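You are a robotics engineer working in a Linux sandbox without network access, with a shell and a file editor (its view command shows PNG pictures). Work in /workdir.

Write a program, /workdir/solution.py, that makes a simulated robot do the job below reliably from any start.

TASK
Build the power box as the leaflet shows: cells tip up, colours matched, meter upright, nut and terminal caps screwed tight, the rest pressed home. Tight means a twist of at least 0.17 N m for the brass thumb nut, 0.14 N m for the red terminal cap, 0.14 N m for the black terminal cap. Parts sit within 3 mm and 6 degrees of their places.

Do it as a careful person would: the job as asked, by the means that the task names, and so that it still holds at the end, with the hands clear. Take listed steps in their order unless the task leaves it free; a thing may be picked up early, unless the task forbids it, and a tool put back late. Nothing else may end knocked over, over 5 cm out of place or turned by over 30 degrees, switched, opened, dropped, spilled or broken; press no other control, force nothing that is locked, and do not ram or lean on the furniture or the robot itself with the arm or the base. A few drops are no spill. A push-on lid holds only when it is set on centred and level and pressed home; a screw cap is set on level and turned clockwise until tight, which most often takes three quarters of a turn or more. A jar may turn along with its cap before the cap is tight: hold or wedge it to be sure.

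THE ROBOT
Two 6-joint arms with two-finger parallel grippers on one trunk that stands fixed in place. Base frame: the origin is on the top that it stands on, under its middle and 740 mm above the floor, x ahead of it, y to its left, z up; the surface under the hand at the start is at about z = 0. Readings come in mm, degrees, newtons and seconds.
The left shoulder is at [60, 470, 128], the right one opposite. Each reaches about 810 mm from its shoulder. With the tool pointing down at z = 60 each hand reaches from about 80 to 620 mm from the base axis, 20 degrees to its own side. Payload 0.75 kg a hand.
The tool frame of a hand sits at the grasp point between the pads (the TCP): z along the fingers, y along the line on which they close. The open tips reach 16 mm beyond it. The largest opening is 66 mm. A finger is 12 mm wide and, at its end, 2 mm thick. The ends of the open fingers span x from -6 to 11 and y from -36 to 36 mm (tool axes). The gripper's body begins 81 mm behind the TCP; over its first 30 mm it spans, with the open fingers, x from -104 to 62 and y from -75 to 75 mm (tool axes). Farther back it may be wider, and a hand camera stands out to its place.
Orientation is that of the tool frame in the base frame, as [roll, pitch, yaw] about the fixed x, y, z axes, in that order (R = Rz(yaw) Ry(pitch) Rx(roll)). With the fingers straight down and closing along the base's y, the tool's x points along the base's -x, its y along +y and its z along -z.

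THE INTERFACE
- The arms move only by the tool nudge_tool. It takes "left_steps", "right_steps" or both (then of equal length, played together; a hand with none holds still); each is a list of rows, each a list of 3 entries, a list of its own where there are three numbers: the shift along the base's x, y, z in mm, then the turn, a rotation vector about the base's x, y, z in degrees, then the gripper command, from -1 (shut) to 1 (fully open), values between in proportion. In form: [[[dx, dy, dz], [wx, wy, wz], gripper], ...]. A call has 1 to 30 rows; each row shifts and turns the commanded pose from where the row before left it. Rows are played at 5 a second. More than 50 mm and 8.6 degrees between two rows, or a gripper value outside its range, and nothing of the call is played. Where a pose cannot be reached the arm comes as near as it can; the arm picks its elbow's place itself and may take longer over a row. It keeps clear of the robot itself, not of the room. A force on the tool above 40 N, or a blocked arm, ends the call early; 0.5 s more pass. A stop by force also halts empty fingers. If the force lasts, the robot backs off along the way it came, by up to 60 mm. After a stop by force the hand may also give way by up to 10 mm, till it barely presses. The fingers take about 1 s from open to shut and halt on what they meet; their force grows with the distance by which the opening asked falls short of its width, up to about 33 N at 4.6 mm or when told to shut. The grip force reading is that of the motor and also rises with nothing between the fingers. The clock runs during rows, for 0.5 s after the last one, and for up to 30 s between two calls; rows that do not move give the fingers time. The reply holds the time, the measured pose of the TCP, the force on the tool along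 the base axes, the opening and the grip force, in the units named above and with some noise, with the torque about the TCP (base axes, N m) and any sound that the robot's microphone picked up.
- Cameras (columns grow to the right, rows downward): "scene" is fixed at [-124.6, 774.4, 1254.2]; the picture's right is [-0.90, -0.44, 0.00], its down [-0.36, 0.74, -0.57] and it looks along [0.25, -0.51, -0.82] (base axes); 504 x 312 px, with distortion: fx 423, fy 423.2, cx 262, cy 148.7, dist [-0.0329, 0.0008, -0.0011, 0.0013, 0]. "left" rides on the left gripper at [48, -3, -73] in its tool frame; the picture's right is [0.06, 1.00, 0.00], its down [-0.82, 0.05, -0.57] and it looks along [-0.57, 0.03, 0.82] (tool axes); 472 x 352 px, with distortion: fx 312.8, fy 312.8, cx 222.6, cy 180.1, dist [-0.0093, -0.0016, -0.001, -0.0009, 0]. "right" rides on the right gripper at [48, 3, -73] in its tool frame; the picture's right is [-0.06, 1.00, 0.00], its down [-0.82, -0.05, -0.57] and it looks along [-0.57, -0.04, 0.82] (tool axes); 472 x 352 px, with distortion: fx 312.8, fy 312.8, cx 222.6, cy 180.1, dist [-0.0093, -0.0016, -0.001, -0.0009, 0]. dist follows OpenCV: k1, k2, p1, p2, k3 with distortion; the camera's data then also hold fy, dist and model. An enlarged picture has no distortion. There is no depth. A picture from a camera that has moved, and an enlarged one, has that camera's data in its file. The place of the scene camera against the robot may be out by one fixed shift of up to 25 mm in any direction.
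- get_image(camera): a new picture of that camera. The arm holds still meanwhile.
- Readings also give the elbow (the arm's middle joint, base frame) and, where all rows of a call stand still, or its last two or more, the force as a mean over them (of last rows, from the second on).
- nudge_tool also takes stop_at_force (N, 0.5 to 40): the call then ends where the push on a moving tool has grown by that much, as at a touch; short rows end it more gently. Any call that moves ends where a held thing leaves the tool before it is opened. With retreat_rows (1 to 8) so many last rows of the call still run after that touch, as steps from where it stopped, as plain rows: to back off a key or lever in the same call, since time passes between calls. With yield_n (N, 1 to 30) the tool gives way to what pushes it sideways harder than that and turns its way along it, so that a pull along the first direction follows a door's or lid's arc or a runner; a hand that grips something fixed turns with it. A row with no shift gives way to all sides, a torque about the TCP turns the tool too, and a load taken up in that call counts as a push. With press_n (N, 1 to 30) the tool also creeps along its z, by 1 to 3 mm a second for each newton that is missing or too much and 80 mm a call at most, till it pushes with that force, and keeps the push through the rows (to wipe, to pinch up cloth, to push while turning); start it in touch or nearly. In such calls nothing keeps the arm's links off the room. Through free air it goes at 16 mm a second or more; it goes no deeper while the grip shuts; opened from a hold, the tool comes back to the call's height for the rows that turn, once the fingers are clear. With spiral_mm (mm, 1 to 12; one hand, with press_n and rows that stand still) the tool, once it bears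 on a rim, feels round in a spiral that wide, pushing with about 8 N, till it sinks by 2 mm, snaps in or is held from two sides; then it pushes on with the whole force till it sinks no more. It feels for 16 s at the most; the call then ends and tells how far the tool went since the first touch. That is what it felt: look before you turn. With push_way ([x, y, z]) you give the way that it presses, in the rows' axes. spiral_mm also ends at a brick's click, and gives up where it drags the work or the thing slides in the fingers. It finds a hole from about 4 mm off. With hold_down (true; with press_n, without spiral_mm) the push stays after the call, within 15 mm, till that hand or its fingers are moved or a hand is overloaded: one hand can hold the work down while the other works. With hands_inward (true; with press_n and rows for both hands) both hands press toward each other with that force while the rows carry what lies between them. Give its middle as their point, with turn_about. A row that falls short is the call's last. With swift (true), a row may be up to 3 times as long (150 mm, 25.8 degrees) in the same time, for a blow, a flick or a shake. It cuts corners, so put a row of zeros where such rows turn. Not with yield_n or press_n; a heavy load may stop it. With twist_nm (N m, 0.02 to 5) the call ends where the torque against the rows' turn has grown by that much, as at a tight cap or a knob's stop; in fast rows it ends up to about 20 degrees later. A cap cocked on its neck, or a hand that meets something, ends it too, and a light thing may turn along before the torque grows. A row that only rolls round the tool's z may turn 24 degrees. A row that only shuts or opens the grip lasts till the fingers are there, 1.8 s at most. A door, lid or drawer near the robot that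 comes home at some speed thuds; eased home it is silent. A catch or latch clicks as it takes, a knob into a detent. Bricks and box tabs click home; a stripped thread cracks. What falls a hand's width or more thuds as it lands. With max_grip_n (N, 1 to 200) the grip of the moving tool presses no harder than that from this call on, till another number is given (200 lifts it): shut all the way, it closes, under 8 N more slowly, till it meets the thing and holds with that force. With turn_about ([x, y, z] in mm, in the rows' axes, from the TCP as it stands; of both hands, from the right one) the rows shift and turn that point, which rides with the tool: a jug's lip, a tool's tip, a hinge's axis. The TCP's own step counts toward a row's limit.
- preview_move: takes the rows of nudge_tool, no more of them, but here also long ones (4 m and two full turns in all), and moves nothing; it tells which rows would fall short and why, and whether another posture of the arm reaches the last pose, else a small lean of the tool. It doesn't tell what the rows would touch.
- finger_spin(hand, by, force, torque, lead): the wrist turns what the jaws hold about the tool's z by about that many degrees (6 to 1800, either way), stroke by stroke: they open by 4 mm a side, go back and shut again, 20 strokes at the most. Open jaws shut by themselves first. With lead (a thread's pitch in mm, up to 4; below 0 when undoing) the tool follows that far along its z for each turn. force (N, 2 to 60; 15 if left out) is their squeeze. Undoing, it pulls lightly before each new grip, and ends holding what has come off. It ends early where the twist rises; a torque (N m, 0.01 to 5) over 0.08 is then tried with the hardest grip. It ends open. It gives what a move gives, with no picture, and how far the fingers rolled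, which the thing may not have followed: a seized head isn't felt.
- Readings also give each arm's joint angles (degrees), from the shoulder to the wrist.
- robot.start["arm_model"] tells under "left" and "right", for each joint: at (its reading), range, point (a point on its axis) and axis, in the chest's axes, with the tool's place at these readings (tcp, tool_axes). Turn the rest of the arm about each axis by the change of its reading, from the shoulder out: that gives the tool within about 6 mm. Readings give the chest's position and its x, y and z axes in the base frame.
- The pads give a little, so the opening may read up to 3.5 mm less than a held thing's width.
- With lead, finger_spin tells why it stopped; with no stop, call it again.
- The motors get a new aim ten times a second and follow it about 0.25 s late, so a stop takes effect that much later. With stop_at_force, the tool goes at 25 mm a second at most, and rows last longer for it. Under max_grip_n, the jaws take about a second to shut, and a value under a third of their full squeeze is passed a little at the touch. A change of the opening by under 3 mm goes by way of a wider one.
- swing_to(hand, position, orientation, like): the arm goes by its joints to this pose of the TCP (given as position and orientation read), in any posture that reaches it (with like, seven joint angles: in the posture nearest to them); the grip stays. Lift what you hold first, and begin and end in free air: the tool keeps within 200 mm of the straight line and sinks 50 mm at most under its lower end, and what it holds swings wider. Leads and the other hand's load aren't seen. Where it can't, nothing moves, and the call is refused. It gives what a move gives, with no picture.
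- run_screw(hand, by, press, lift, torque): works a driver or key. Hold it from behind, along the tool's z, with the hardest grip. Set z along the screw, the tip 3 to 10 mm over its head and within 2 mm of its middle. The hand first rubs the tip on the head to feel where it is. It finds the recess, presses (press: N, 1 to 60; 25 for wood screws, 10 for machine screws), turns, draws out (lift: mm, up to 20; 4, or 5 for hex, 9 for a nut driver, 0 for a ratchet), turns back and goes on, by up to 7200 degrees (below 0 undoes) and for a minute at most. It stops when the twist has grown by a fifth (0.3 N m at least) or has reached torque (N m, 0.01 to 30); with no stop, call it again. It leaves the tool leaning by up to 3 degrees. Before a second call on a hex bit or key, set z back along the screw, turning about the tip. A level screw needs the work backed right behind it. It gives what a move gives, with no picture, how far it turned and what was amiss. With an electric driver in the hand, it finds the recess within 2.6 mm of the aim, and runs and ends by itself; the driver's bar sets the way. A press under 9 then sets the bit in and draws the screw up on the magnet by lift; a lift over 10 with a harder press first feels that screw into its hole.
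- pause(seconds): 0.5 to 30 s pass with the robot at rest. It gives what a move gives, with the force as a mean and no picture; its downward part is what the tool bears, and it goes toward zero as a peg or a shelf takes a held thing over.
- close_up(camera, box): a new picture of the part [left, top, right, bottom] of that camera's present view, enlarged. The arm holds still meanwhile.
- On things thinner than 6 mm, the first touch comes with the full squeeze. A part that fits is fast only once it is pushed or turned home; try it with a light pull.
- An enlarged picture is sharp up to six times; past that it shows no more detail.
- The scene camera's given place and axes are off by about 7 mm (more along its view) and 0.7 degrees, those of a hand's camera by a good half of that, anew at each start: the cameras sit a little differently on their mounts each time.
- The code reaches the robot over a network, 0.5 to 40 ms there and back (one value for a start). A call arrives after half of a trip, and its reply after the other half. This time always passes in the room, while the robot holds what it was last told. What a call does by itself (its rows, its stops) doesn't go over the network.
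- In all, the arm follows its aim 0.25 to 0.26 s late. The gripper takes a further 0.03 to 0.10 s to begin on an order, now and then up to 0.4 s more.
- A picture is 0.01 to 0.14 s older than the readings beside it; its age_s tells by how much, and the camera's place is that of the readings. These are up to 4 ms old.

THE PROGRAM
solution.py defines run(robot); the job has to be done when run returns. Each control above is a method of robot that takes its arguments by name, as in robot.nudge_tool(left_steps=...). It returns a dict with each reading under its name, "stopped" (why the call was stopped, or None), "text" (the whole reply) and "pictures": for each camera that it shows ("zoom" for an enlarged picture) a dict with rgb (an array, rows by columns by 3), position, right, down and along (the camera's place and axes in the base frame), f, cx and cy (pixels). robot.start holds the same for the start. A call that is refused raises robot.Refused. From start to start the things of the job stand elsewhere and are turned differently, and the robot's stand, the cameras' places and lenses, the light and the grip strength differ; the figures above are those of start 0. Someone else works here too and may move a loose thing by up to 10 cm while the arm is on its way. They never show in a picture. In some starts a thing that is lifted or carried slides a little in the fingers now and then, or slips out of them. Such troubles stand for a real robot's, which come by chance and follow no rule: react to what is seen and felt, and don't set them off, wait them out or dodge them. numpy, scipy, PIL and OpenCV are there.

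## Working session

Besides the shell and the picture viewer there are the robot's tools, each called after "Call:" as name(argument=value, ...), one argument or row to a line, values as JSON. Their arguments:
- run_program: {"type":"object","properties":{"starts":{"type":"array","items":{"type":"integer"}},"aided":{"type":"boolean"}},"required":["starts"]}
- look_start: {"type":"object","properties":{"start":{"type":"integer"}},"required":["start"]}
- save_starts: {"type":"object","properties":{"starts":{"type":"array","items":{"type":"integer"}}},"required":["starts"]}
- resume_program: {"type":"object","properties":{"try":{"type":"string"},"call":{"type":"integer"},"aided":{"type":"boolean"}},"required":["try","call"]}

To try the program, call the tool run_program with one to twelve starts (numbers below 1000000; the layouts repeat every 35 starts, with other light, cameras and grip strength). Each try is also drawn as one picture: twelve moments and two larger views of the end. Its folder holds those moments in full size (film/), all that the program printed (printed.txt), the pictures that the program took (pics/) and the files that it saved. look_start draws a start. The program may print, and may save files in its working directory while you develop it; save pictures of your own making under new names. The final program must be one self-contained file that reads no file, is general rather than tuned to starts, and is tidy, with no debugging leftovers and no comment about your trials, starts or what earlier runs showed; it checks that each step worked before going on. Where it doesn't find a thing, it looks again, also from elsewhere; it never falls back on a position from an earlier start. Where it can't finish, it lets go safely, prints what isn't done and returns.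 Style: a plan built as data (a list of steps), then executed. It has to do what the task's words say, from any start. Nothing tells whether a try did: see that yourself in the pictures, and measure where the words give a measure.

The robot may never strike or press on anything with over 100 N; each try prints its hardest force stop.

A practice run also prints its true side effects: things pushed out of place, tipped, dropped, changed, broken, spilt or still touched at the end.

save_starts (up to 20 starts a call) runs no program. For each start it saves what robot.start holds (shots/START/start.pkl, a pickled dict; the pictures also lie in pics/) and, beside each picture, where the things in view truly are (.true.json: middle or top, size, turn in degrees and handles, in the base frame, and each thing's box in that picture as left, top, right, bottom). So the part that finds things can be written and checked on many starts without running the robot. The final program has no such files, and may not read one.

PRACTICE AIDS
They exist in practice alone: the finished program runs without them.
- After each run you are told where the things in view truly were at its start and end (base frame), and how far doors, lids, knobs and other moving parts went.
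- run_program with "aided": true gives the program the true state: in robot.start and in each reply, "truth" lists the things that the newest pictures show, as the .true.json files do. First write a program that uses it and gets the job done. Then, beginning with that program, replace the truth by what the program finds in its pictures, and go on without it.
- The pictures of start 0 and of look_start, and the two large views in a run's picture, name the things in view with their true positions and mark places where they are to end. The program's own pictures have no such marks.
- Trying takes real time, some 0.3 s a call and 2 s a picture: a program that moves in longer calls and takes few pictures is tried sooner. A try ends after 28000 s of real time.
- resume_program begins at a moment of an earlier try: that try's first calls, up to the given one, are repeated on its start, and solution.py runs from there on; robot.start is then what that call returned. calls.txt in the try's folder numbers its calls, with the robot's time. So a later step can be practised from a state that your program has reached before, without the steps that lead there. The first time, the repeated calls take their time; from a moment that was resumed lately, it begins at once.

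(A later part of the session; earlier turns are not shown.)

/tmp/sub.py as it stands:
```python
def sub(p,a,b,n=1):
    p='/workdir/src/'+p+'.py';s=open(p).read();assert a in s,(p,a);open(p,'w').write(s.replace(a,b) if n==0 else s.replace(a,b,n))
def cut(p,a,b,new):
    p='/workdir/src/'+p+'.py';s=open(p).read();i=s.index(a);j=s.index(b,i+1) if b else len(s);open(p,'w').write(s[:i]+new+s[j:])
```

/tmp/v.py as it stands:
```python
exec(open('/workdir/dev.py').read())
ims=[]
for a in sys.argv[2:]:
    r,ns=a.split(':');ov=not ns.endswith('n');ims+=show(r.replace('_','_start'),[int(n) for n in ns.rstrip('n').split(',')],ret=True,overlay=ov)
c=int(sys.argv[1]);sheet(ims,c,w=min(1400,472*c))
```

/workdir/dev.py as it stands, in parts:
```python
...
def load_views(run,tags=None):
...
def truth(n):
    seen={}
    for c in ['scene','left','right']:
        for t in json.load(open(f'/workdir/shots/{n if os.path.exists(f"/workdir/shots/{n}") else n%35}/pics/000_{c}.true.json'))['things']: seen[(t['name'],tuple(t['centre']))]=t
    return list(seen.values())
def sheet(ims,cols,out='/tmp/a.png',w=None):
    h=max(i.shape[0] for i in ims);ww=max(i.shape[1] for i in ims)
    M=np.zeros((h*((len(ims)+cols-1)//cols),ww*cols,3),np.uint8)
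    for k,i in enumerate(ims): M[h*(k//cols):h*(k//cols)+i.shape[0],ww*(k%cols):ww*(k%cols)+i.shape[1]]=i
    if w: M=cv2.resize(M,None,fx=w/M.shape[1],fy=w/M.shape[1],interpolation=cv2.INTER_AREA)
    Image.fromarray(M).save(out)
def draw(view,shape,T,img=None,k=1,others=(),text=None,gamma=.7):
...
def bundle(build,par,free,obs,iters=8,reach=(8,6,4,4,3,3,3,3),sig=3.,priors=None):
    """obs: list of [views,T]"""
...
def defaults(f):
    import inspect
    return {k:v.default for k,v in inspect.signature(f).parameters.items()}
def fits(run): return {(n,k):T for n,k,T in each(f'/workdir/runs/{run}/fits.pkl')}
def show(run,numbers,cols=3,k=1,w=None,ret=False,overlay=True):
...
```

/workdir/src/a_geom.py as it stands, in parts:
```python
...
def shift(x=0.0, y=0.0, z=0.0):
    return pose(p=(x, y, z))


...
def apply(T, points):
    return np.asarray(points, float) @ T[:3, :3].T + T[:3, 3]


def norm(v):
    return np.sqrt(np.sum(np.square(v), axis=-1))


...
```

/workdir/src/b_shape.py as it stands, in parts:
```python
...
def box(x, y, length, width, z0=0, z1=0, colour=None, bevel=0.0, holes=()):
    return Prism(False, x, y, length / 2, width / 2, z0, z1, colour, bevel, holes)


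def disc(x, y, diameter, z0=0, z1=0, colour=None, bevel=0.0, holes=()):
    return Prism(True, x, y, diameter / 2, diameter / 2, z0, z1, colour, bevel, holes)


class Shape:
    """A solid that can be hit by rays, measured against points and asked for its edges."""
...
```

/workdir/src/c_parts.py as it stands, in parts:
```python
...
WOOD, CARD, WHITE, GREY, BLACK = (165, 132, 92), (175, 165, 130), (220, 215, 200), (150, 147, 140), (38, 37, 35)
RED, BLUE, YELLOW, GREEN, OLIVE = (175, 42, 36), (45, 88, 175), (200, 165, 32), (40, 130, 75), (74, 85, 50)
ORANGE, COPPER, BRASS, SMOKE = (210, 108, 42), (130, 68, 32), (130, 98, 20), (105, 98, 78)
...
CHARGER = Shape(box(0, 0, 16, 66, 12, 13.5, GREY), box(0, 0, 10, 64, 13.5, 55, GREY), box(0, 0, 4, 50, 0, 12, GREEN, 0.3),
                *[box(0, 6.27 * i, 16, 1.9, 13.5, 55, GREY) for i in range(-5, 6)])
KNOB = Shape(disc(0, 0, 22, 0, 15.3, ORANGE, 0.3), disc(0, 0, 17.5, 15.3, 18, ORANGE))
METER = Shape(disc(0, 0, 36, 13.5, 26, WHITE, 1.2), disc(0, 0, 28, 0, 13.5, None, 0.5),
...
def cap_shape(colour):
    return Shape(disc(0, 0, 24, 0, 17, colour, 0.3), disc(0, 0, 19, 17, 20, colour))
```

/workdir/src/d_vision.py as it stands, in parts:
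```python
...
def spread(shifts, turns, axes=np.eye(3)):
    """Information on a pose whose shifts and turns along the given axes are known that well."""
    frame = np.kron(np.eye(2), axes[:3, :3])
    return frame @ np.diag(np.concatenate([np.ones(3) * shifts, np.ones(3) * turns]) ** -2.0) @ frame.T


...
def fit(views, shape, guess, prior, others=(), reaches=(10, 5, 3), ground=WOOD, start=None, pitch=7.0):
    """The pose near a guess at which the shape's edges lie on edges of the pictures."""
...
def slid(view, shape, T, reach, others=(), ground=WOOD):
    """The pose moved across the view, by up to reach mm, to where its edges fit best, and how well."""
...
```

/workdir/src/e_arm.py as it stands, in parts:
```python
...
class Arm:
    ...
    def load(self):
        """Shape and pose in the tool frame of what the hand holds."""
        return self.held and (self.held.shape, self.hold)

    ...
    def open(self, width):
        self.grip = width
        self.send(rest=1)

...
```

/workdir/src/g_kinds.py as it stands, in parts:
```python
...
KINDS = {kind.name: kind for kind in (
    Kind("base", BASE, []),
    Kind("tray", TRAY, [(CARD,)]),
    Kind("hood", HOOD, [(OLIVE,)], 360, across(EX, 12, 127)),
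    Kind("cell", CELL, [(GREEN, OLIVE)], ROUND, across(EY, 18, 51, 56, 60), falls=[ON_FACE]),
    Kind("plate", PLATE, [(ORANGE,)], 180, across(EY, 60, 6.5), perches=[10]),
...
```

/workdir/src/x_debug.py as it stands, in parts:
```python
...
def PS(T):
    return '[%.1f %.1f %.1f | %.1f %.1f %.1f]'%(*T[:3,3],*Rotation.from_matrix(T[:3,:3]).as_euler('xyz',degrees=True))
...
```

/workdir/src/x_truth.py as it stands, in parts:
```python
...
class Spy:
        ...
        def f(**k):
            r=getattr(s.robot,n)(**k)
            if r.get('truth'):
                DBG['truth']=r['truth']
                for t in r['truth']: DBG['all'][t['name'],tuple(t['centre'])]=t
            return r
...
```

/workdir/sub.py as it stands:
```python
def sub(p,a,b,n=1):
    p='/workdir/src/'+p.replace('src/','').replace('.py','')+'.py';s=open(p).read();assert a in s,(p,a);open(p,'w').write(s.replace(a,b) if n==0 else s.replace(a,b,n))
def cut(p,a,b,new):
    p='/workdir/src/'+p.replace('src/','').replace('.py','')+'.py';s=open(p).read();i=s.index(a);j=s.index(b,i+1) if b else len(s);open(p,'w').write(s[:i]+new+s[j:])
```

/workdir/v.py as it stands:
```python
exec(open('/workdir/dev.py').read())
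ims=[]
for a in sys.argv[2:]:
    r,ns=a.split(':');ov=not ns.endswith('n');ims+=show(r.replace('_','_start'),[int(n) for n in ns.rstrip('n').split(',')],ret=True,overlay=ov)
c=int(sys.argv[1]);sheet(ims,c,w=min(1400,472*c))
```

View /tmp/a.png

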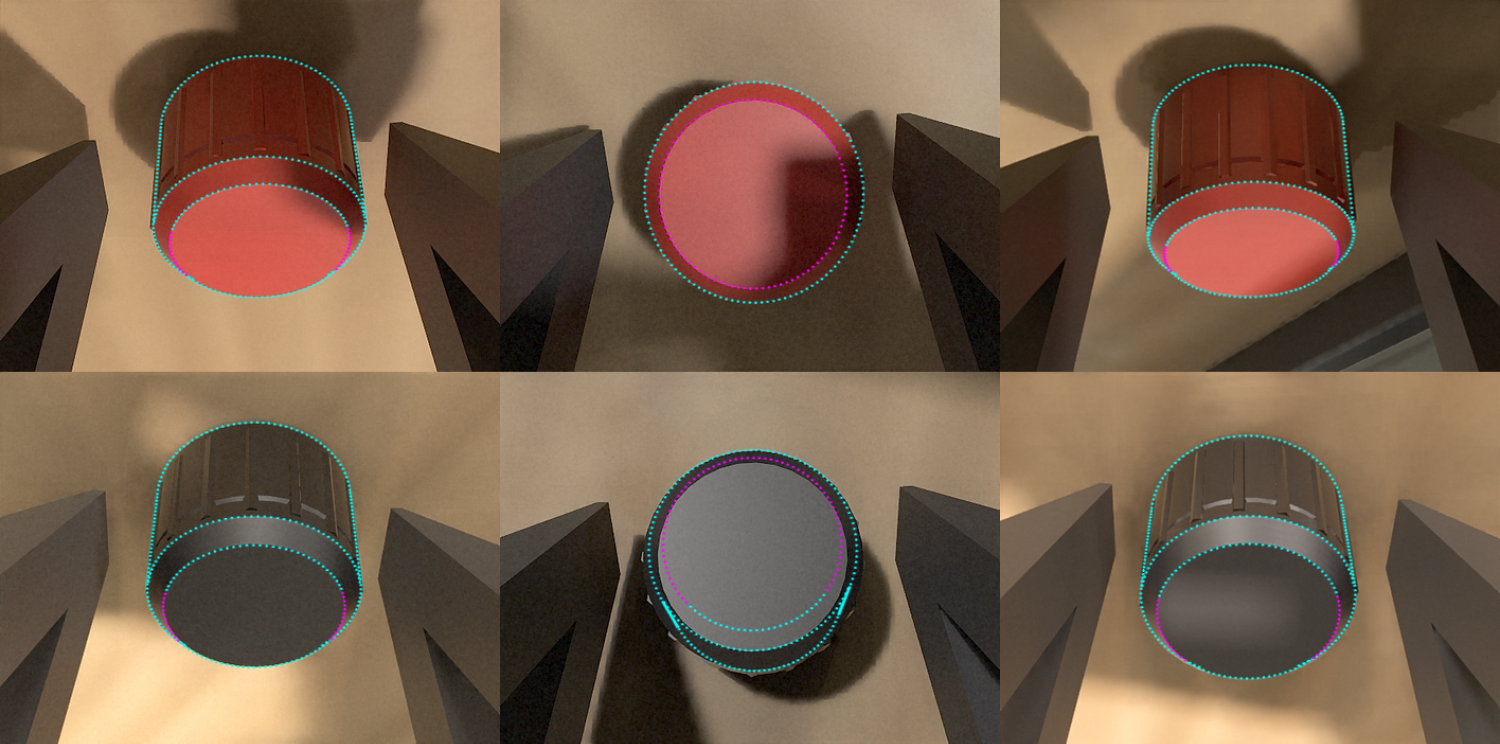

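```bash
cd /workdir && cat > /tmp/c1.py <<'EOF'
exec(open('/workdir/dev.py').read())
for name,col,p in(('knob',ORANGE,dict(D=22,l=1.4,h=16.4,d=18.8,H=18)),('red cap',RED,dict(D=24,l=1.8,h=18,d=20.1,H=20)),('black cap',BLACK,dict(D=24,l=1.8,h=18,d=20.1,H=20))):
  for pat in(r'between view (\d+)',r'(?:locate|STUDY) [a-z ]+ view (\d+)'):
    obs=[]
    for s in range(12):
        run=f'026_start{s}';F=fits(run);log=open(f'runs/{run}/log.txt').read()
        ns=[int(n) for n in re.findall(pat,log) if (int(n),name) in F][:1]
        for v in load_views(run,lambda d,n:n in ns):
            T=F[v.number,name]
            if T[2,2]>.9: obs.append([[v],T])
    old=KINDS[name].shape;P=spread((5,5,.7),(1,1,1))
    b1=lambda D,l,h,d,H:Shape(disc(0,0,D,l,h,col,.3),disc(0,0,d,H-1.4,H,col),disc(0,0,d,0,.1,col))
    b2=lambda D,l,h,d,H:Shape(disc(0,0,D,l,h,col,.3),disc(0,0,d,H-.1,H,col),disc(0,0,d,0,.1,col))
    def go(sh): return [fit(vs,sh,T,P,reaches=(10,6,3),pitch=5,start=slid(vs[0],sh,T,3)[0]) for vs,T in obs]
    r=go(old);print(name,pat[:7],'old',np.round([f.score for f in r],2))
    for b in(b1,b2):
        r2=go(b(**p));print('new',np.round([f.score for f in r2],2),np.round([norm(a.T[:3,3]-b.T[:3,3]) for a,b in zip(r,r2)],1))
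    q=bundle(b2,p,['D','l','h','d'],[[o[0],f.T] for o,f in zip(obs,r2)],priors=spread((5,5,1),(1,1,1)))
EOF
./py /tmp/c1.py; python3 -c "
import json
for t in json.load(open('/workdir/shots/0/pics/000_scene.true.json'))['things']+json.load(open('/workdir/shots/0/pics/000_right.true.json'))['things']+json.load(open('/workdir/shots/0/pics/000_left.true.json'))['things']:
  if 'cap' in t['name'] or 'knob' in t['name']: print(t)"
```

```text
knob between old [0.46 0.4  0.43 0.39 0.41 0.45 0.66 0.32 0.34 0.52 0.35]
new [0.54 0.49 0.53 0.46 0.5  0.58 0.75 0.42 0.43 0.57 0.43] [1.2 0.7 0.7 0.4 0.9 0.7 1.  0.7 1.4 1.  1.3]
new [0.57 0.53 0.57 0.48 0.5  0.58 0.75 0.41 0.44 0.63 0.46] [1.2 0.7 0.7 0.7 1.  0.7 1.  0.6 1.  1.  1.2]
score 0.54 D=21.9 l=1.2 h=16.4 d=18.7
knob (?:loca old [0.51 0.5  0.6  0.69 0.49 0.57 0.59 0.41 0.44 0.6  0.54]
new [0.65 0.53 0.7  0.77 0.6  0.72 0.67 0.56 0.55 0.68 0.68] [1.8 0.8 0.6 0.5 1.  0.9 1.  0.4 0.8 1.1 0.4]
new [0.64 0.58 0.76 0.77 0.62 0.73 0.67 0.53 0.57 0.75 0.68] [1.6 0.8 0.6 0.5 1.  0.9 1.  0.5 0.8 1.1 0.5]
score 0.67 D=22.0 l=0.5 h=16.0 d=18.9
red cap between old [0.36 0.7  0.3  0.43 0.7  0.34 0.4  0.63 0.67 0.35 0.27]
new [0.68 0.77 0.53 0.5  0.78 0.66 0.53 0.77 0.8  0.63 0.68] [1.2 1.6 3.3 0.8 1.2 2.9 0.7 1.3 1.  1.4 3.7]
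new [0.66 0.77 0.51 0.53 0.78 0.65 0.56 0.77 0.8  0.6  0.68] [1.2 1.6 3.3 0.8 1.2 2.9 0.7 1.3 1.  1.4 3.7]
score 0.67 D=24.5 l=2.1 h=18.0 d=20.4
red cap (?:loca old [0.56 0.46 0.32 0.46 0.48 0.46 0.53 0.48 0.51 0.41 0.44]
new [0.8  0.61 0.45 0.6  0.6  0.55 0.62 0.6  0.63 0.5  0.57] [0.9 0.7 1.4 1.3 1.1 1.1 1.7 1.  0.8 2.6 0.8]
new [0.81 0.61 0.44 0.6  0.6  0.58 0.62 0.6  0.66 0.51 0.57] [0.9 0.7 1.6 1.3 1.1 1.4 1.7 1.  0.8 2.  0.8]
score 0.79 D=24.6 l=1.9 h=18.0 d=20.6
black cap between old [0.3  0.25 0.28 0.23 0.53 0.66 0.27 0.27 0.5 ]
new [0.5  0.44 0.39 0.26 0.65 0.68 0.35 0.33 0.71] [1.8 4.5 1.6 0.8 1.  1.8 3.9 0.7 1.1]
new [0.53 0.44 0.43 0.28 0.65 0.68 0.35 0.34 0.71] [1.8 4.5 1.6 0.8 1.  1.8 3.9 0.8 1.1]
score 0.52 D=24.0 l=2.4 h=18.0 d=20.1
black cap (?:loca old [0.47 0.44 0.4  0.27 0.41 0.39 0.42 0.29 0.43 0.35]
new [0.59 0.48 0.51 0.31 0.49 0.47 0.49 0.39 0.52 0.43] [2.5 0.6 0.6 0.7 1.7 1.1 1.  1.2 1.6 0.5]
new [0.59 0.48 0.51 0.33 0.49 0.47 0.49 0.36 0.52 0.43] [2.5 0.6 0.6 0.7 1.7 1.1 1.  0.3 1.6 0.5]
score 0.62 D=24.8 l=5.4 h=17.0 d=20.7
```

```bash
cd /workdir && cat > /tmp/e2.py <<'EOF'
exec(open('/workdir/sub.py').read())
sub('c_parts','KNOB = Shape(disc(0, 0, 22, 0, 15.3, ORANGE, 0.3), disc(0, 0, 17.5, 15.3, 18, ORANGE))','KNOB = Shape(disc(0, 0, 22, 1.2, 16.3, ORANGE, 0.3), *[disc(0, 0, 18.8, z, z + 0.1, ORANGE) for z in (17.9, 0)])')
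sub('c_parts','Shape(disc(0, 0, 24, 0, 17, colour, 0.3), disc(0, 0, 19, 17, 20, colour))','Shape(disc(0, 0, 24.6, 2, 18, colour, 0.3), *[disc(0, 0, 20.5, z, z + 0.1, colour) for z in (19.9, 0)])')
EOF
./py /tmp/e2.py; cat > /tmp/c2.py <<'EOF'
exec(open('/workdir/dev.py').read())
S={};W={}
for s in range(12):
    run=f'026_start{s}';F=fits(run);log=open(f'runs/{run}/log.txt').read();K={n:k for n,k in F}
    for n,sc in re.findall(r'between view (\d+) ([\d.]+)',log): S.setdefault(K[int(n)],[]).append((float(sc),s,int(n)))
ims=[]
for k,v in S.items():
    v.sort();print(k,len(v),np.percentile([a[0] for a in v],[0,10,50,90]))
    if k in('cell','plate','nut','red fuse','yellow fuse','relay','charger','outlet','meter'):
        sc,s,n=v[len(v)//3];ims+=show(f'026_start{s}',[n],ret=True)
sheet(ims,3,w=1500)
EOF
./py /tmp/c2.py
```

```text
cell 94 [0.3  0.5  0.62 0.72]
plate 12 [0.57 0.67 0.73 0.83]
nut 14 [0.55 0.58 0.68 0.72]
red fuse 13 [0.65 0.66 0.72 0.78]
blue fuse 12 [0.5  0.59 0.7  0.77]
yellow fuse 11 [0.56 0.63 0.68 0.71]
relay 25 [0.54 0.67 0.73 0.79]
charger 26 [0.3  0.46 0.52 0.59]
hood 15 [0.58 0.6  0.67 0.7 ]
knob 11 [0.43 0.55 0.62 0.66]
outlet 11 [0.79 0.8  0.83 0.84]
meter 10 [0.47 0.52 0.58 0.71]
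red cap 11 [0.45 0.46 0.53 0.58]
black cap 10 [0.35 0.39 0.49 0.54]
```

View /tmp/a.png

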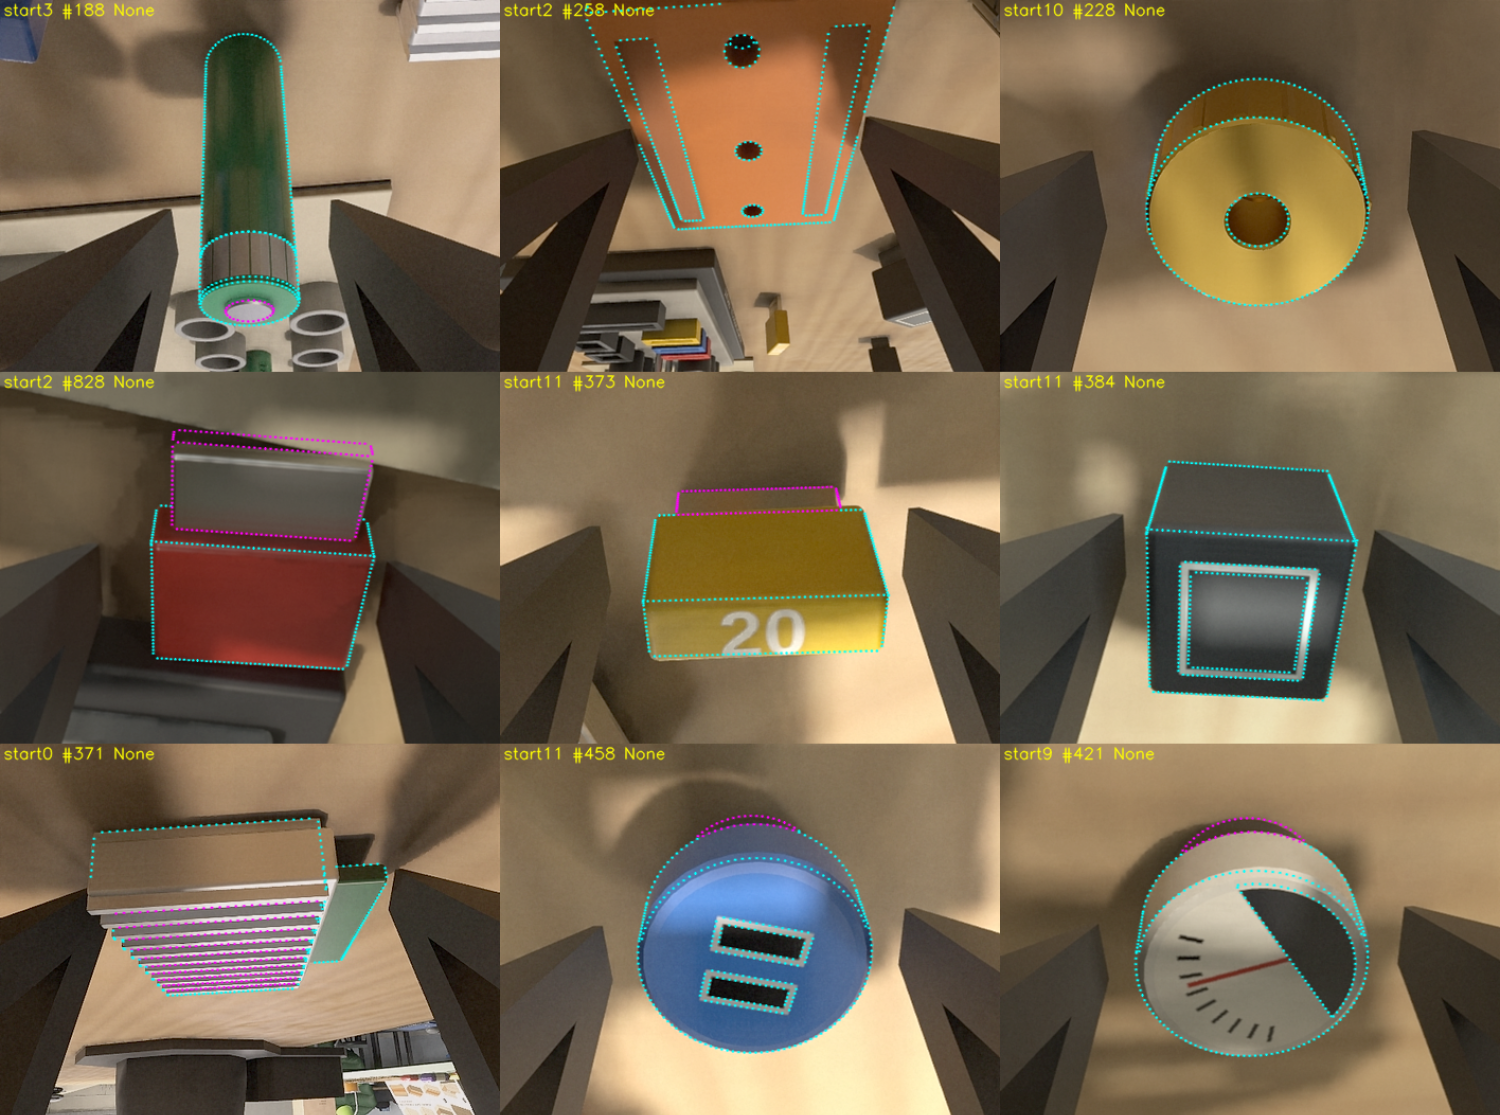

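```bash
cd /workdir && cat > /tmp/c3.py <<'EOF'
exec(open('/workdir/dev.py').read())
name='charger';obs=[]
for s in range(12):
    run=f'026_start{s}';F=fits(run);log=open(f'runs/{run}/log.txt').read()
    ns=[int(n) for n,sc in re.findall(r'between view (\d+) ([\d.]+)',log) if (int(n),name) in F and float(sc)>.44][:3]
    for v in load_views(run,lambda d,n:n in ns): obs.append([[v],F[v.number,name]])
def b(z0=12,z1=13.6,H=55,L=66,W=16,w=10,l=64,bw=4,bl=50,p=6.27,fw=16,ft=1.9):
    return Shape(box(0,0,W,L,z0,z1,GREY),box(0,0,w,l,z1,H,GREY),box(0,0,bw,bl,0,z0,GREEN,.3),*[box(0,p*i,fw,ft,z1,H,GREY) for i in range(-5,6)])
P=spread((5,5,.7),(1,1,12))
def go(sh): return [fit(vs,sh,T,P,reaches=(10,6,3),pitch=5) for vs,T in obs]
r=go(CHARGER);print(np.round([f.score for f in r],2))
d=defaults(b);d['z1']=14.2
q=bundle(b,d,['z0','z1','L','W','w','l','bw','bl','p','fw','ft'],[list(o) for o in obs],priors=P,sig=.5)
r2=go(b(**q));print(np.round([f.score for f in r2],2),np.round([norm(a.T[:3,3]-b.T[:3,3]) for a,b in zip(r,r2)],1))
sheet([draw(o[0][0],b(**q),f.T) for o,f in list(zip(obs,r2))[:12:2]],3,w=1700)
EOF
./py /tmp/c3.py
```

```text
[0.54 0.54 0.56 0.56 0.44 0.26 0.46 0.37 0.34 0.26 0.51 0.37 0.4  0.28 0.29 0.34 0.44 0.47 0.46 0.54 0.33 0.54 0.35]
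score 0.42 z0=12.0 z1=13.0 L=66.5 W=14.1 w=10.5 l=65.0 bw=3.8 bl=50.0 p=6.2 fw=15.9 ft=1.9
[0.55 0.54 0.48 0.56 0.43 0.27 0.46 0.4  0.29 0.25 0.5  0.37 0.4  0.29 0.3  0.4  0.45 0.51 0.51 0.55 0.36 0.57 0.37] [0.1 0.3 0.2 0.4 0.2 0.8 0.1 0.5 0.4 0.2 0.2 0.1 0.1 0.8 0.5 0.8 0.1 0.1 0.1 0.2 0.3 0.1 0.2]
```

View /tmp/a.png

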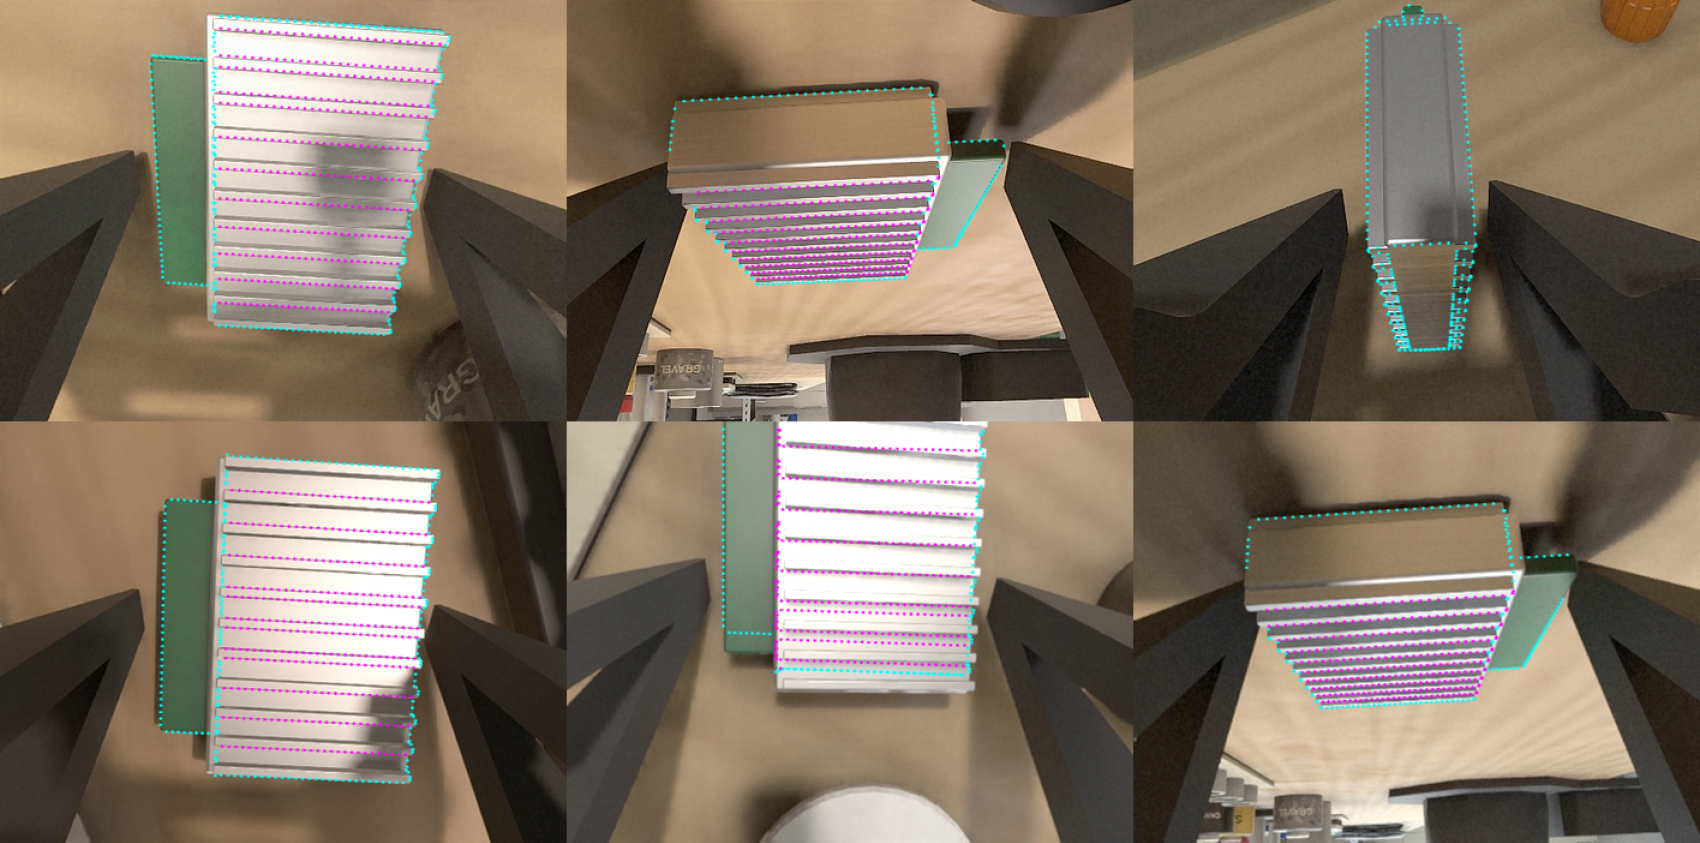

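```bash
cd /workdir && cat > /tmp/c3.py <<'EOF'
exec(open('/workdir/dev.py').read())
name='charger';obs=[];N=[]
for s in range(12):
    run=f'026_start{s}';F=fits(run);log=open(f'runs/{run}/log.txt').read()
    ns=[int(n) for n,sc in re.findall(r'between view (\d+) ([\d.]+)',log) if (int(n),name) in F][:3]
    for v in load_views(run,lambda d,n:n in ns): obs.append([[v],F[v.number,name]]);N.append((s,v.number))
def b(z0=12,z1=13.5,H=55,H2=55,w=10,l=66,bw=4,bl=50,p=6.27,fw=16,ft=1.9):
    return Shape(box(0,0,w,l,z0,H,GREY,.6),box(0,0,bw,bl,0,z0,GREEN,.3),*[box(0,p*i,fw,ft,z1,H2,GREY) for i in range(-5,6)])
P=spread((5,5,.7),(1,1,12))
def go(sh): return [max((fit(vs,sh,T@shift(y=dy),P,reaches=(10,6,3),pitch=5) for dy in(-5,-2.5,0,2.5,5)),key=lambda f:f.score) for vs,T in obs]
r=go(CHARGER);print(np.round([f.score for f in r],2),np.round([norm(a.T[:3,3]-b[1][:3,3]) for a,b in zip(r,obs)],1))
d=defaults(b);r=go(b())
q=bundle(b,d,['z0','z1','H','H2','w','l','bw','bl','p','fw','ft'],[[o[0],f.T] for o,f in zip(obs,r) if f.score>.35],priors=P,sig=.5)
r2=go(b(**q));print(np.round([f.score for f in r2],2),np.round([norm(a.T[:3,3]-b[1][:3,3]) for a,b in zip(r2,obs)],1));print(N,q['p'])
sheet([draw(o[0][0],b(**q),f.T,text=str(n)) for o,f,n in sorted(zip(obs,r2,N),key=lambda x:x[1].score)[:6]],3,w=1500)
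EOF
./py /tmp/c3.py
```

```text
[0.54 0.54 0.58 0.56 0.44 0.29 0.36 0.4  0.46 0.37 0.34 0.26 0.51 0.37 0.4  0.28 0.32 0.39 0.44 0.47 0.46 0.54 0.34 0.54 0.35] [0.1 0.  0.1 0.  0.  5.  5.9 6.  0.1 0.  1.2 0.1 0.  0.  0.5 0.1 3.9 3.3 0.  0.  0.  0.  0.1 0.  0.1]
score 0.48 z0=11.1 z1=13.0 H=55.0 H2=55.1 w=10.8 l=66.3 bw=3.6 bl=50.2 p=6.3 fw=15.9 ft=1.8
[0.55 0.53 0.51 0.6  0.43 0.26 0.42 0.48 0.51 0.37 0.3  0.25 0.54 0.36 0.44 0.29 0.33 0.34 0.53 0.54 0.46 0.6  0.3  0.62 0.36] [0.2 0.3 0.2 0.1 0.2 8.9 5.6 5.8 0.1 1.  1.5 0.6 0.1 0.3 0.3 1.2 2.  1.9 0.3 0.3 0.2 0.3 0.5 0.2 0.2]
[(0, 368), (0, 371), (0, 385), (1, 310), (1, 313), (2, 904), (2, 1033), (2, 1066), (4, 1263), (4, 1266), (5, 366), (5, 395), (6, 357), (6, 360), (7, 443), (7, 446), (8, 296), (8, 299), (9, 372), (9, 375), (9, 378), (10, 305), (10, 308), (11, 416), (11, 419)] 6.265693034709469
```

View /tmp/a.png

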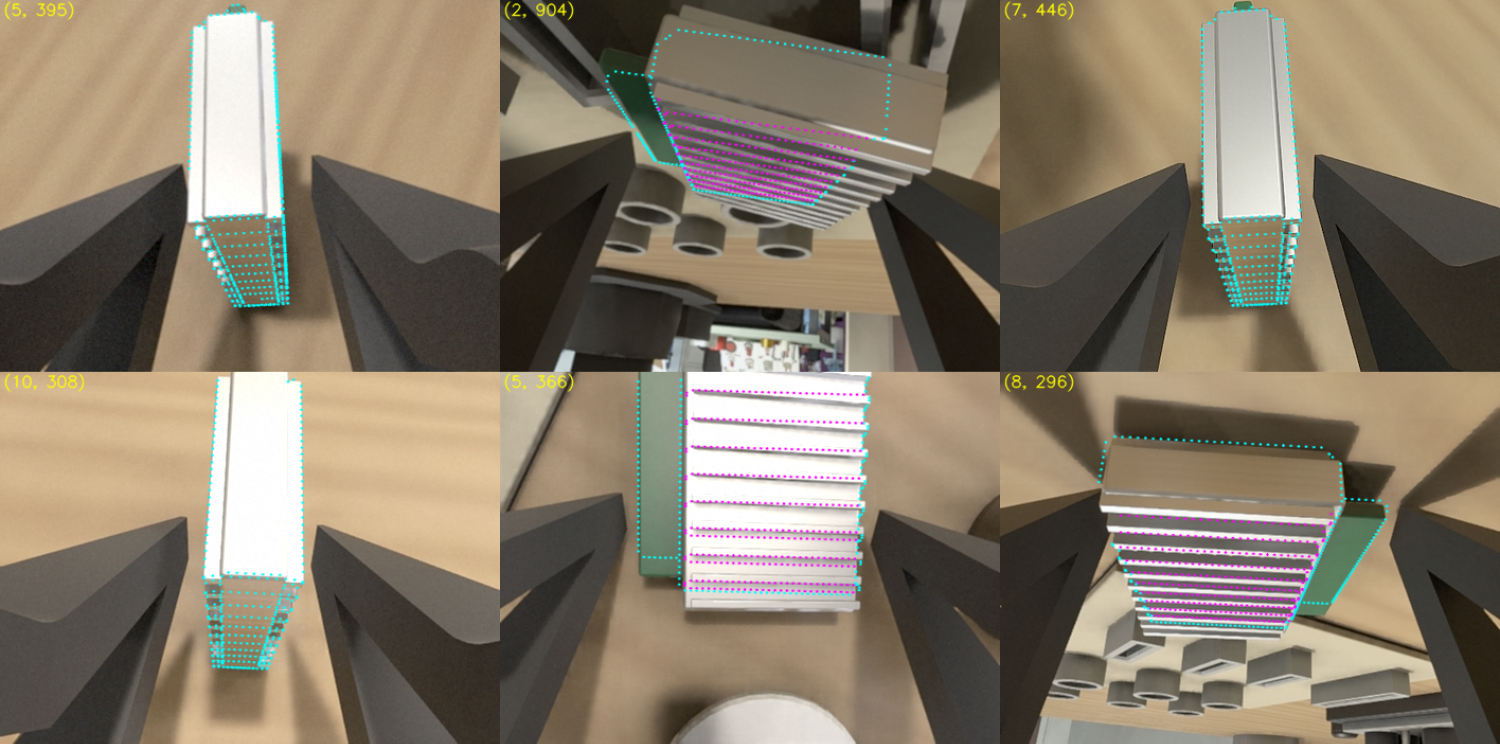

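```bash
cd /workdir && cat > /tmp/c4.py <<'EOF'
exec(open('/workdir/dev.py').read())
sh=Shape(box(0,0,10.6,66.2,11.4,55,GREY,.6),box(0,0,3.8,50,0,11.4,GREEN,.3),*[box(0,6.27*i,16,1.8,13,55,GREY) for i in range(-5,6)])
ims=[]
for s,n in((5,366),(8,296),(2,904)):
    run=f'026_start{s}';F=fits(run);v=load_views(run,lambda d,k:k==n)[0];T=F[n,'charger']
    R=[]
    for P in(spread((5,5,.7),(1,1,12)),spread(5,(10,10,12))):
        r=[fit([v],sh,shift(z=dz)@T@shift(y=dy),P,reaches=(10,6,3),pitch=5) for dy in range(-8,9,2) for dz in((0,) if not R else (-4,0,4,8))]
        f=max(r,key=lambda f:f.score);R.append(f);print(s,n,np.round([f.score for f in r][:9],2),f.score,PS(f.T),PS(T))
        ims.append(draw(v,sh,f.T))
    print([ (t['centre'],t['yaw'],t['tilt']) for t in truth(s) if 'charger' in t['name']],apply(T,sh.middle),apply(f.T,sh.middle))
sheet(ims[::2]+ims[1::2],3,w=1500)
EOF
./py /tmp/c4.py; for r in 5 8 2; do grep -E "(locate|STUDY) charger" runs/026_start$r/log.txt | head -3 | cut -c1-200; done
```

```text
5 366 [0.24 0.28 0.26 0.27 0.25 0.29 0.25 0.25 0.28] 0.28571103769103307 [339.3 305.6 4.6 | 9.5 82.0 123.9] [340.4 306.0 3.7 | 4.4 80.1 118.9]
5 366 [0.18 0.24 0.24 0.26 0.34 0.34 0.34 0.2  0.34] 0.36606419758324954 [343.6 308.1 9.4 | -162.5 88.4 -47.7] [340.4 306.0 3.7 | 4.4 80.1 118.9]
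[([325.0, 334.0, 8.0], 115.0, 90)] [329.17 330.65   8.45] [332.05 333.02   8.7 ]
8 296 [0.27 0.29 0.29 0.3  0.31 0.33 0.32 0.33 0.33] 0.33474818876865803 [485.8 340.6 6.8 | -66.2 87.5 56.8] [491.8 344.7 7.1 | -77.4 87.3 45.9]
8 296 [0.22 0.27 0.32 0.17 0.23 0.29 0.34 0.28 0.26] 0.47610183783167553 [487.8 343.1 8.6 | 63.3 86.1 -176.9] [491.8 344.7 7.1 | -77.4 87.3 45.9]
[([477.0, 362.0, 11.0], -180.0, 88)] [476.76 367.72   7.42] [474.09 366.91   9.47]
2 904 [0.28 0.24 0.23 0.19 0.2  0.21 0.22 0.21 0.21] 0.2770950928091737 [387.8 240.2 10.1 | 79.9 79.4 -30.8] [395.9 233.5 15.5 | 105.0 79.1 -5.8]
2 904 [0.22 0.33 0.33 0.19 0.21 0.33 0.32 0.21 0.21] 0.3373960413663676 [385.3 240.9 9.3 | 69.3 78.0 -42.3] [395.9 233.5 15.5 | 105.0 79.1 -5.8]
[([407.0, 223.0, 33.0], -120.0, 6)] [386.29 207.79  14.14] [375.02 215.44  11.28]
 974 1017.7   STUDY charger view 362 0.59 1.0 known 0.62 best charger 0.59 [ 0.18 -0.48  0.06 -0.6   1.28 -0.16] [344.0 307.5 7.9 | 46.7 89.7 161.4]
 976 1039.3   locate charger view 365 0.59 0.83 known 0.63 best charger 0.65 [-1.83 -0.56  1.15  7.35 -3.12 -2.16] [341.3 306.7 6.4 | -44.3 82.0 68.4]
 999 1072.1   locate charger view 368 0.31 0.97 known 0.65 best charger 0.37 [ 1.18 -1.52 -1.97  0.94  0.45 -5.86] [90.1 146.7 31.5 | 91.0 -0.0 24.1]
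 728  738.3   locate charger view 295 0.57 0.99 known 0.67 best charger 0.63 [ 0.59  0.03 -0.57 -0.01 -0.69  1.62] [489.2 343.3 7.1 | -66.2 88.0 55.2]
 743  761.5   locate charger view 298 0.5 0.95 known 0.67 best charger 0.56 [ 6.02 -8.77 -0.99  0.17  0.61 -0.76] [179.1 204.1 31.7 | 89.4 0.2 -90.8]
1879 2167.5   STUDY charger view 900 0.55 0.86 known 0.52 best charger 0.51 [-0.16  0.79  0.82  0.06 -3.2  -0.71] [401.4 230.8 16.5 | 120.2 79.3 10.2]
1882 2194.0   locate charger view 903 0.5 0.85 known 0.63 best charger 0.56 [-5.4   2.19  0.48 -1.62 -1.1  -0.58] [396.2 232.9 16.4 | 111.3 78.4 0.9]
1898 2223.8   locate charger view 906 0.28 0.87 known 0.63 best charger 0.34 [ -1.72 -11.36  -0.54   0.67  -0.01   3.8 ] [155.7 230.8 32.8 | 90.7 -0.0 3.8]
```

View /tmp/a.png

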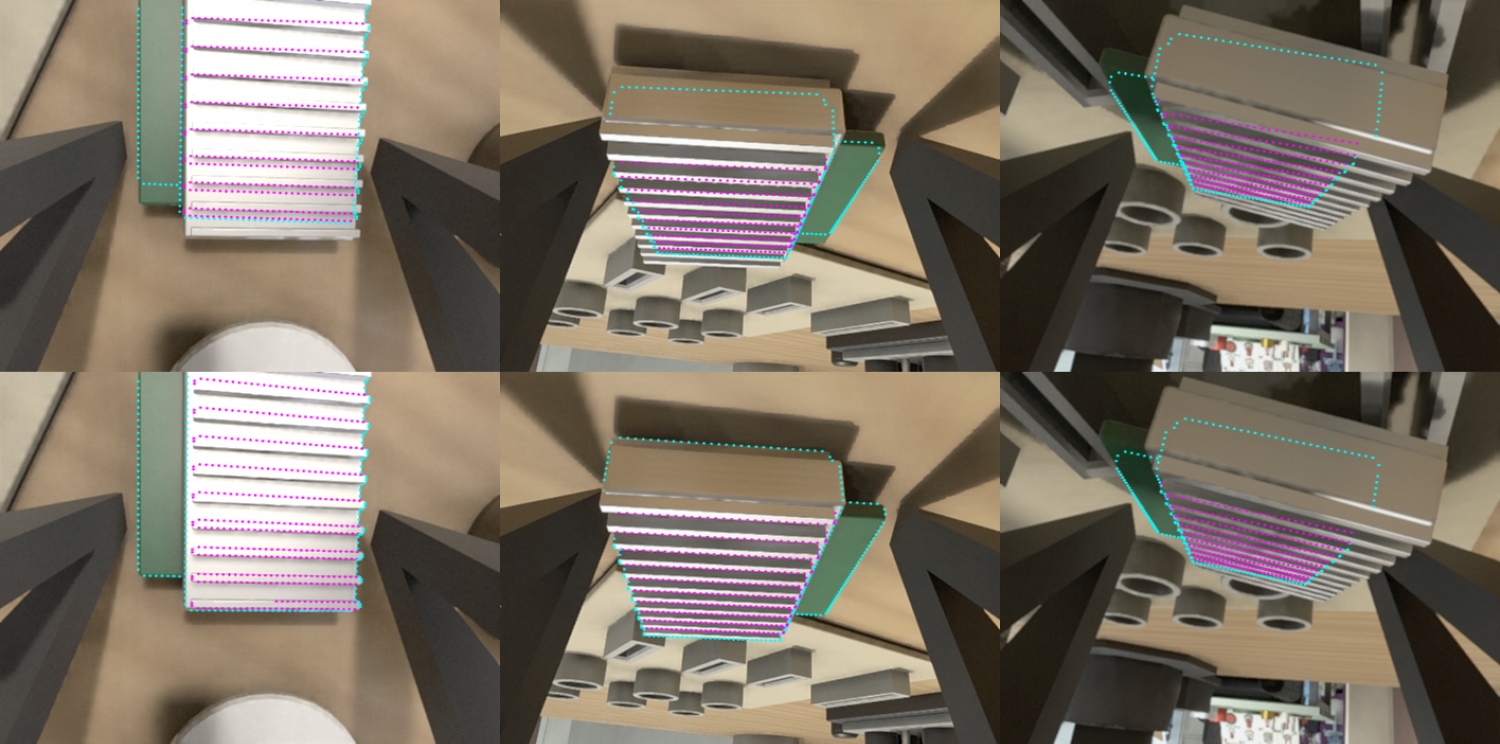

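```bash
cd /workdir && ./py v.py 4 026_2:900,901,902,903,906 026_5:368 026_4:379,380
```

```text
(no output)
```

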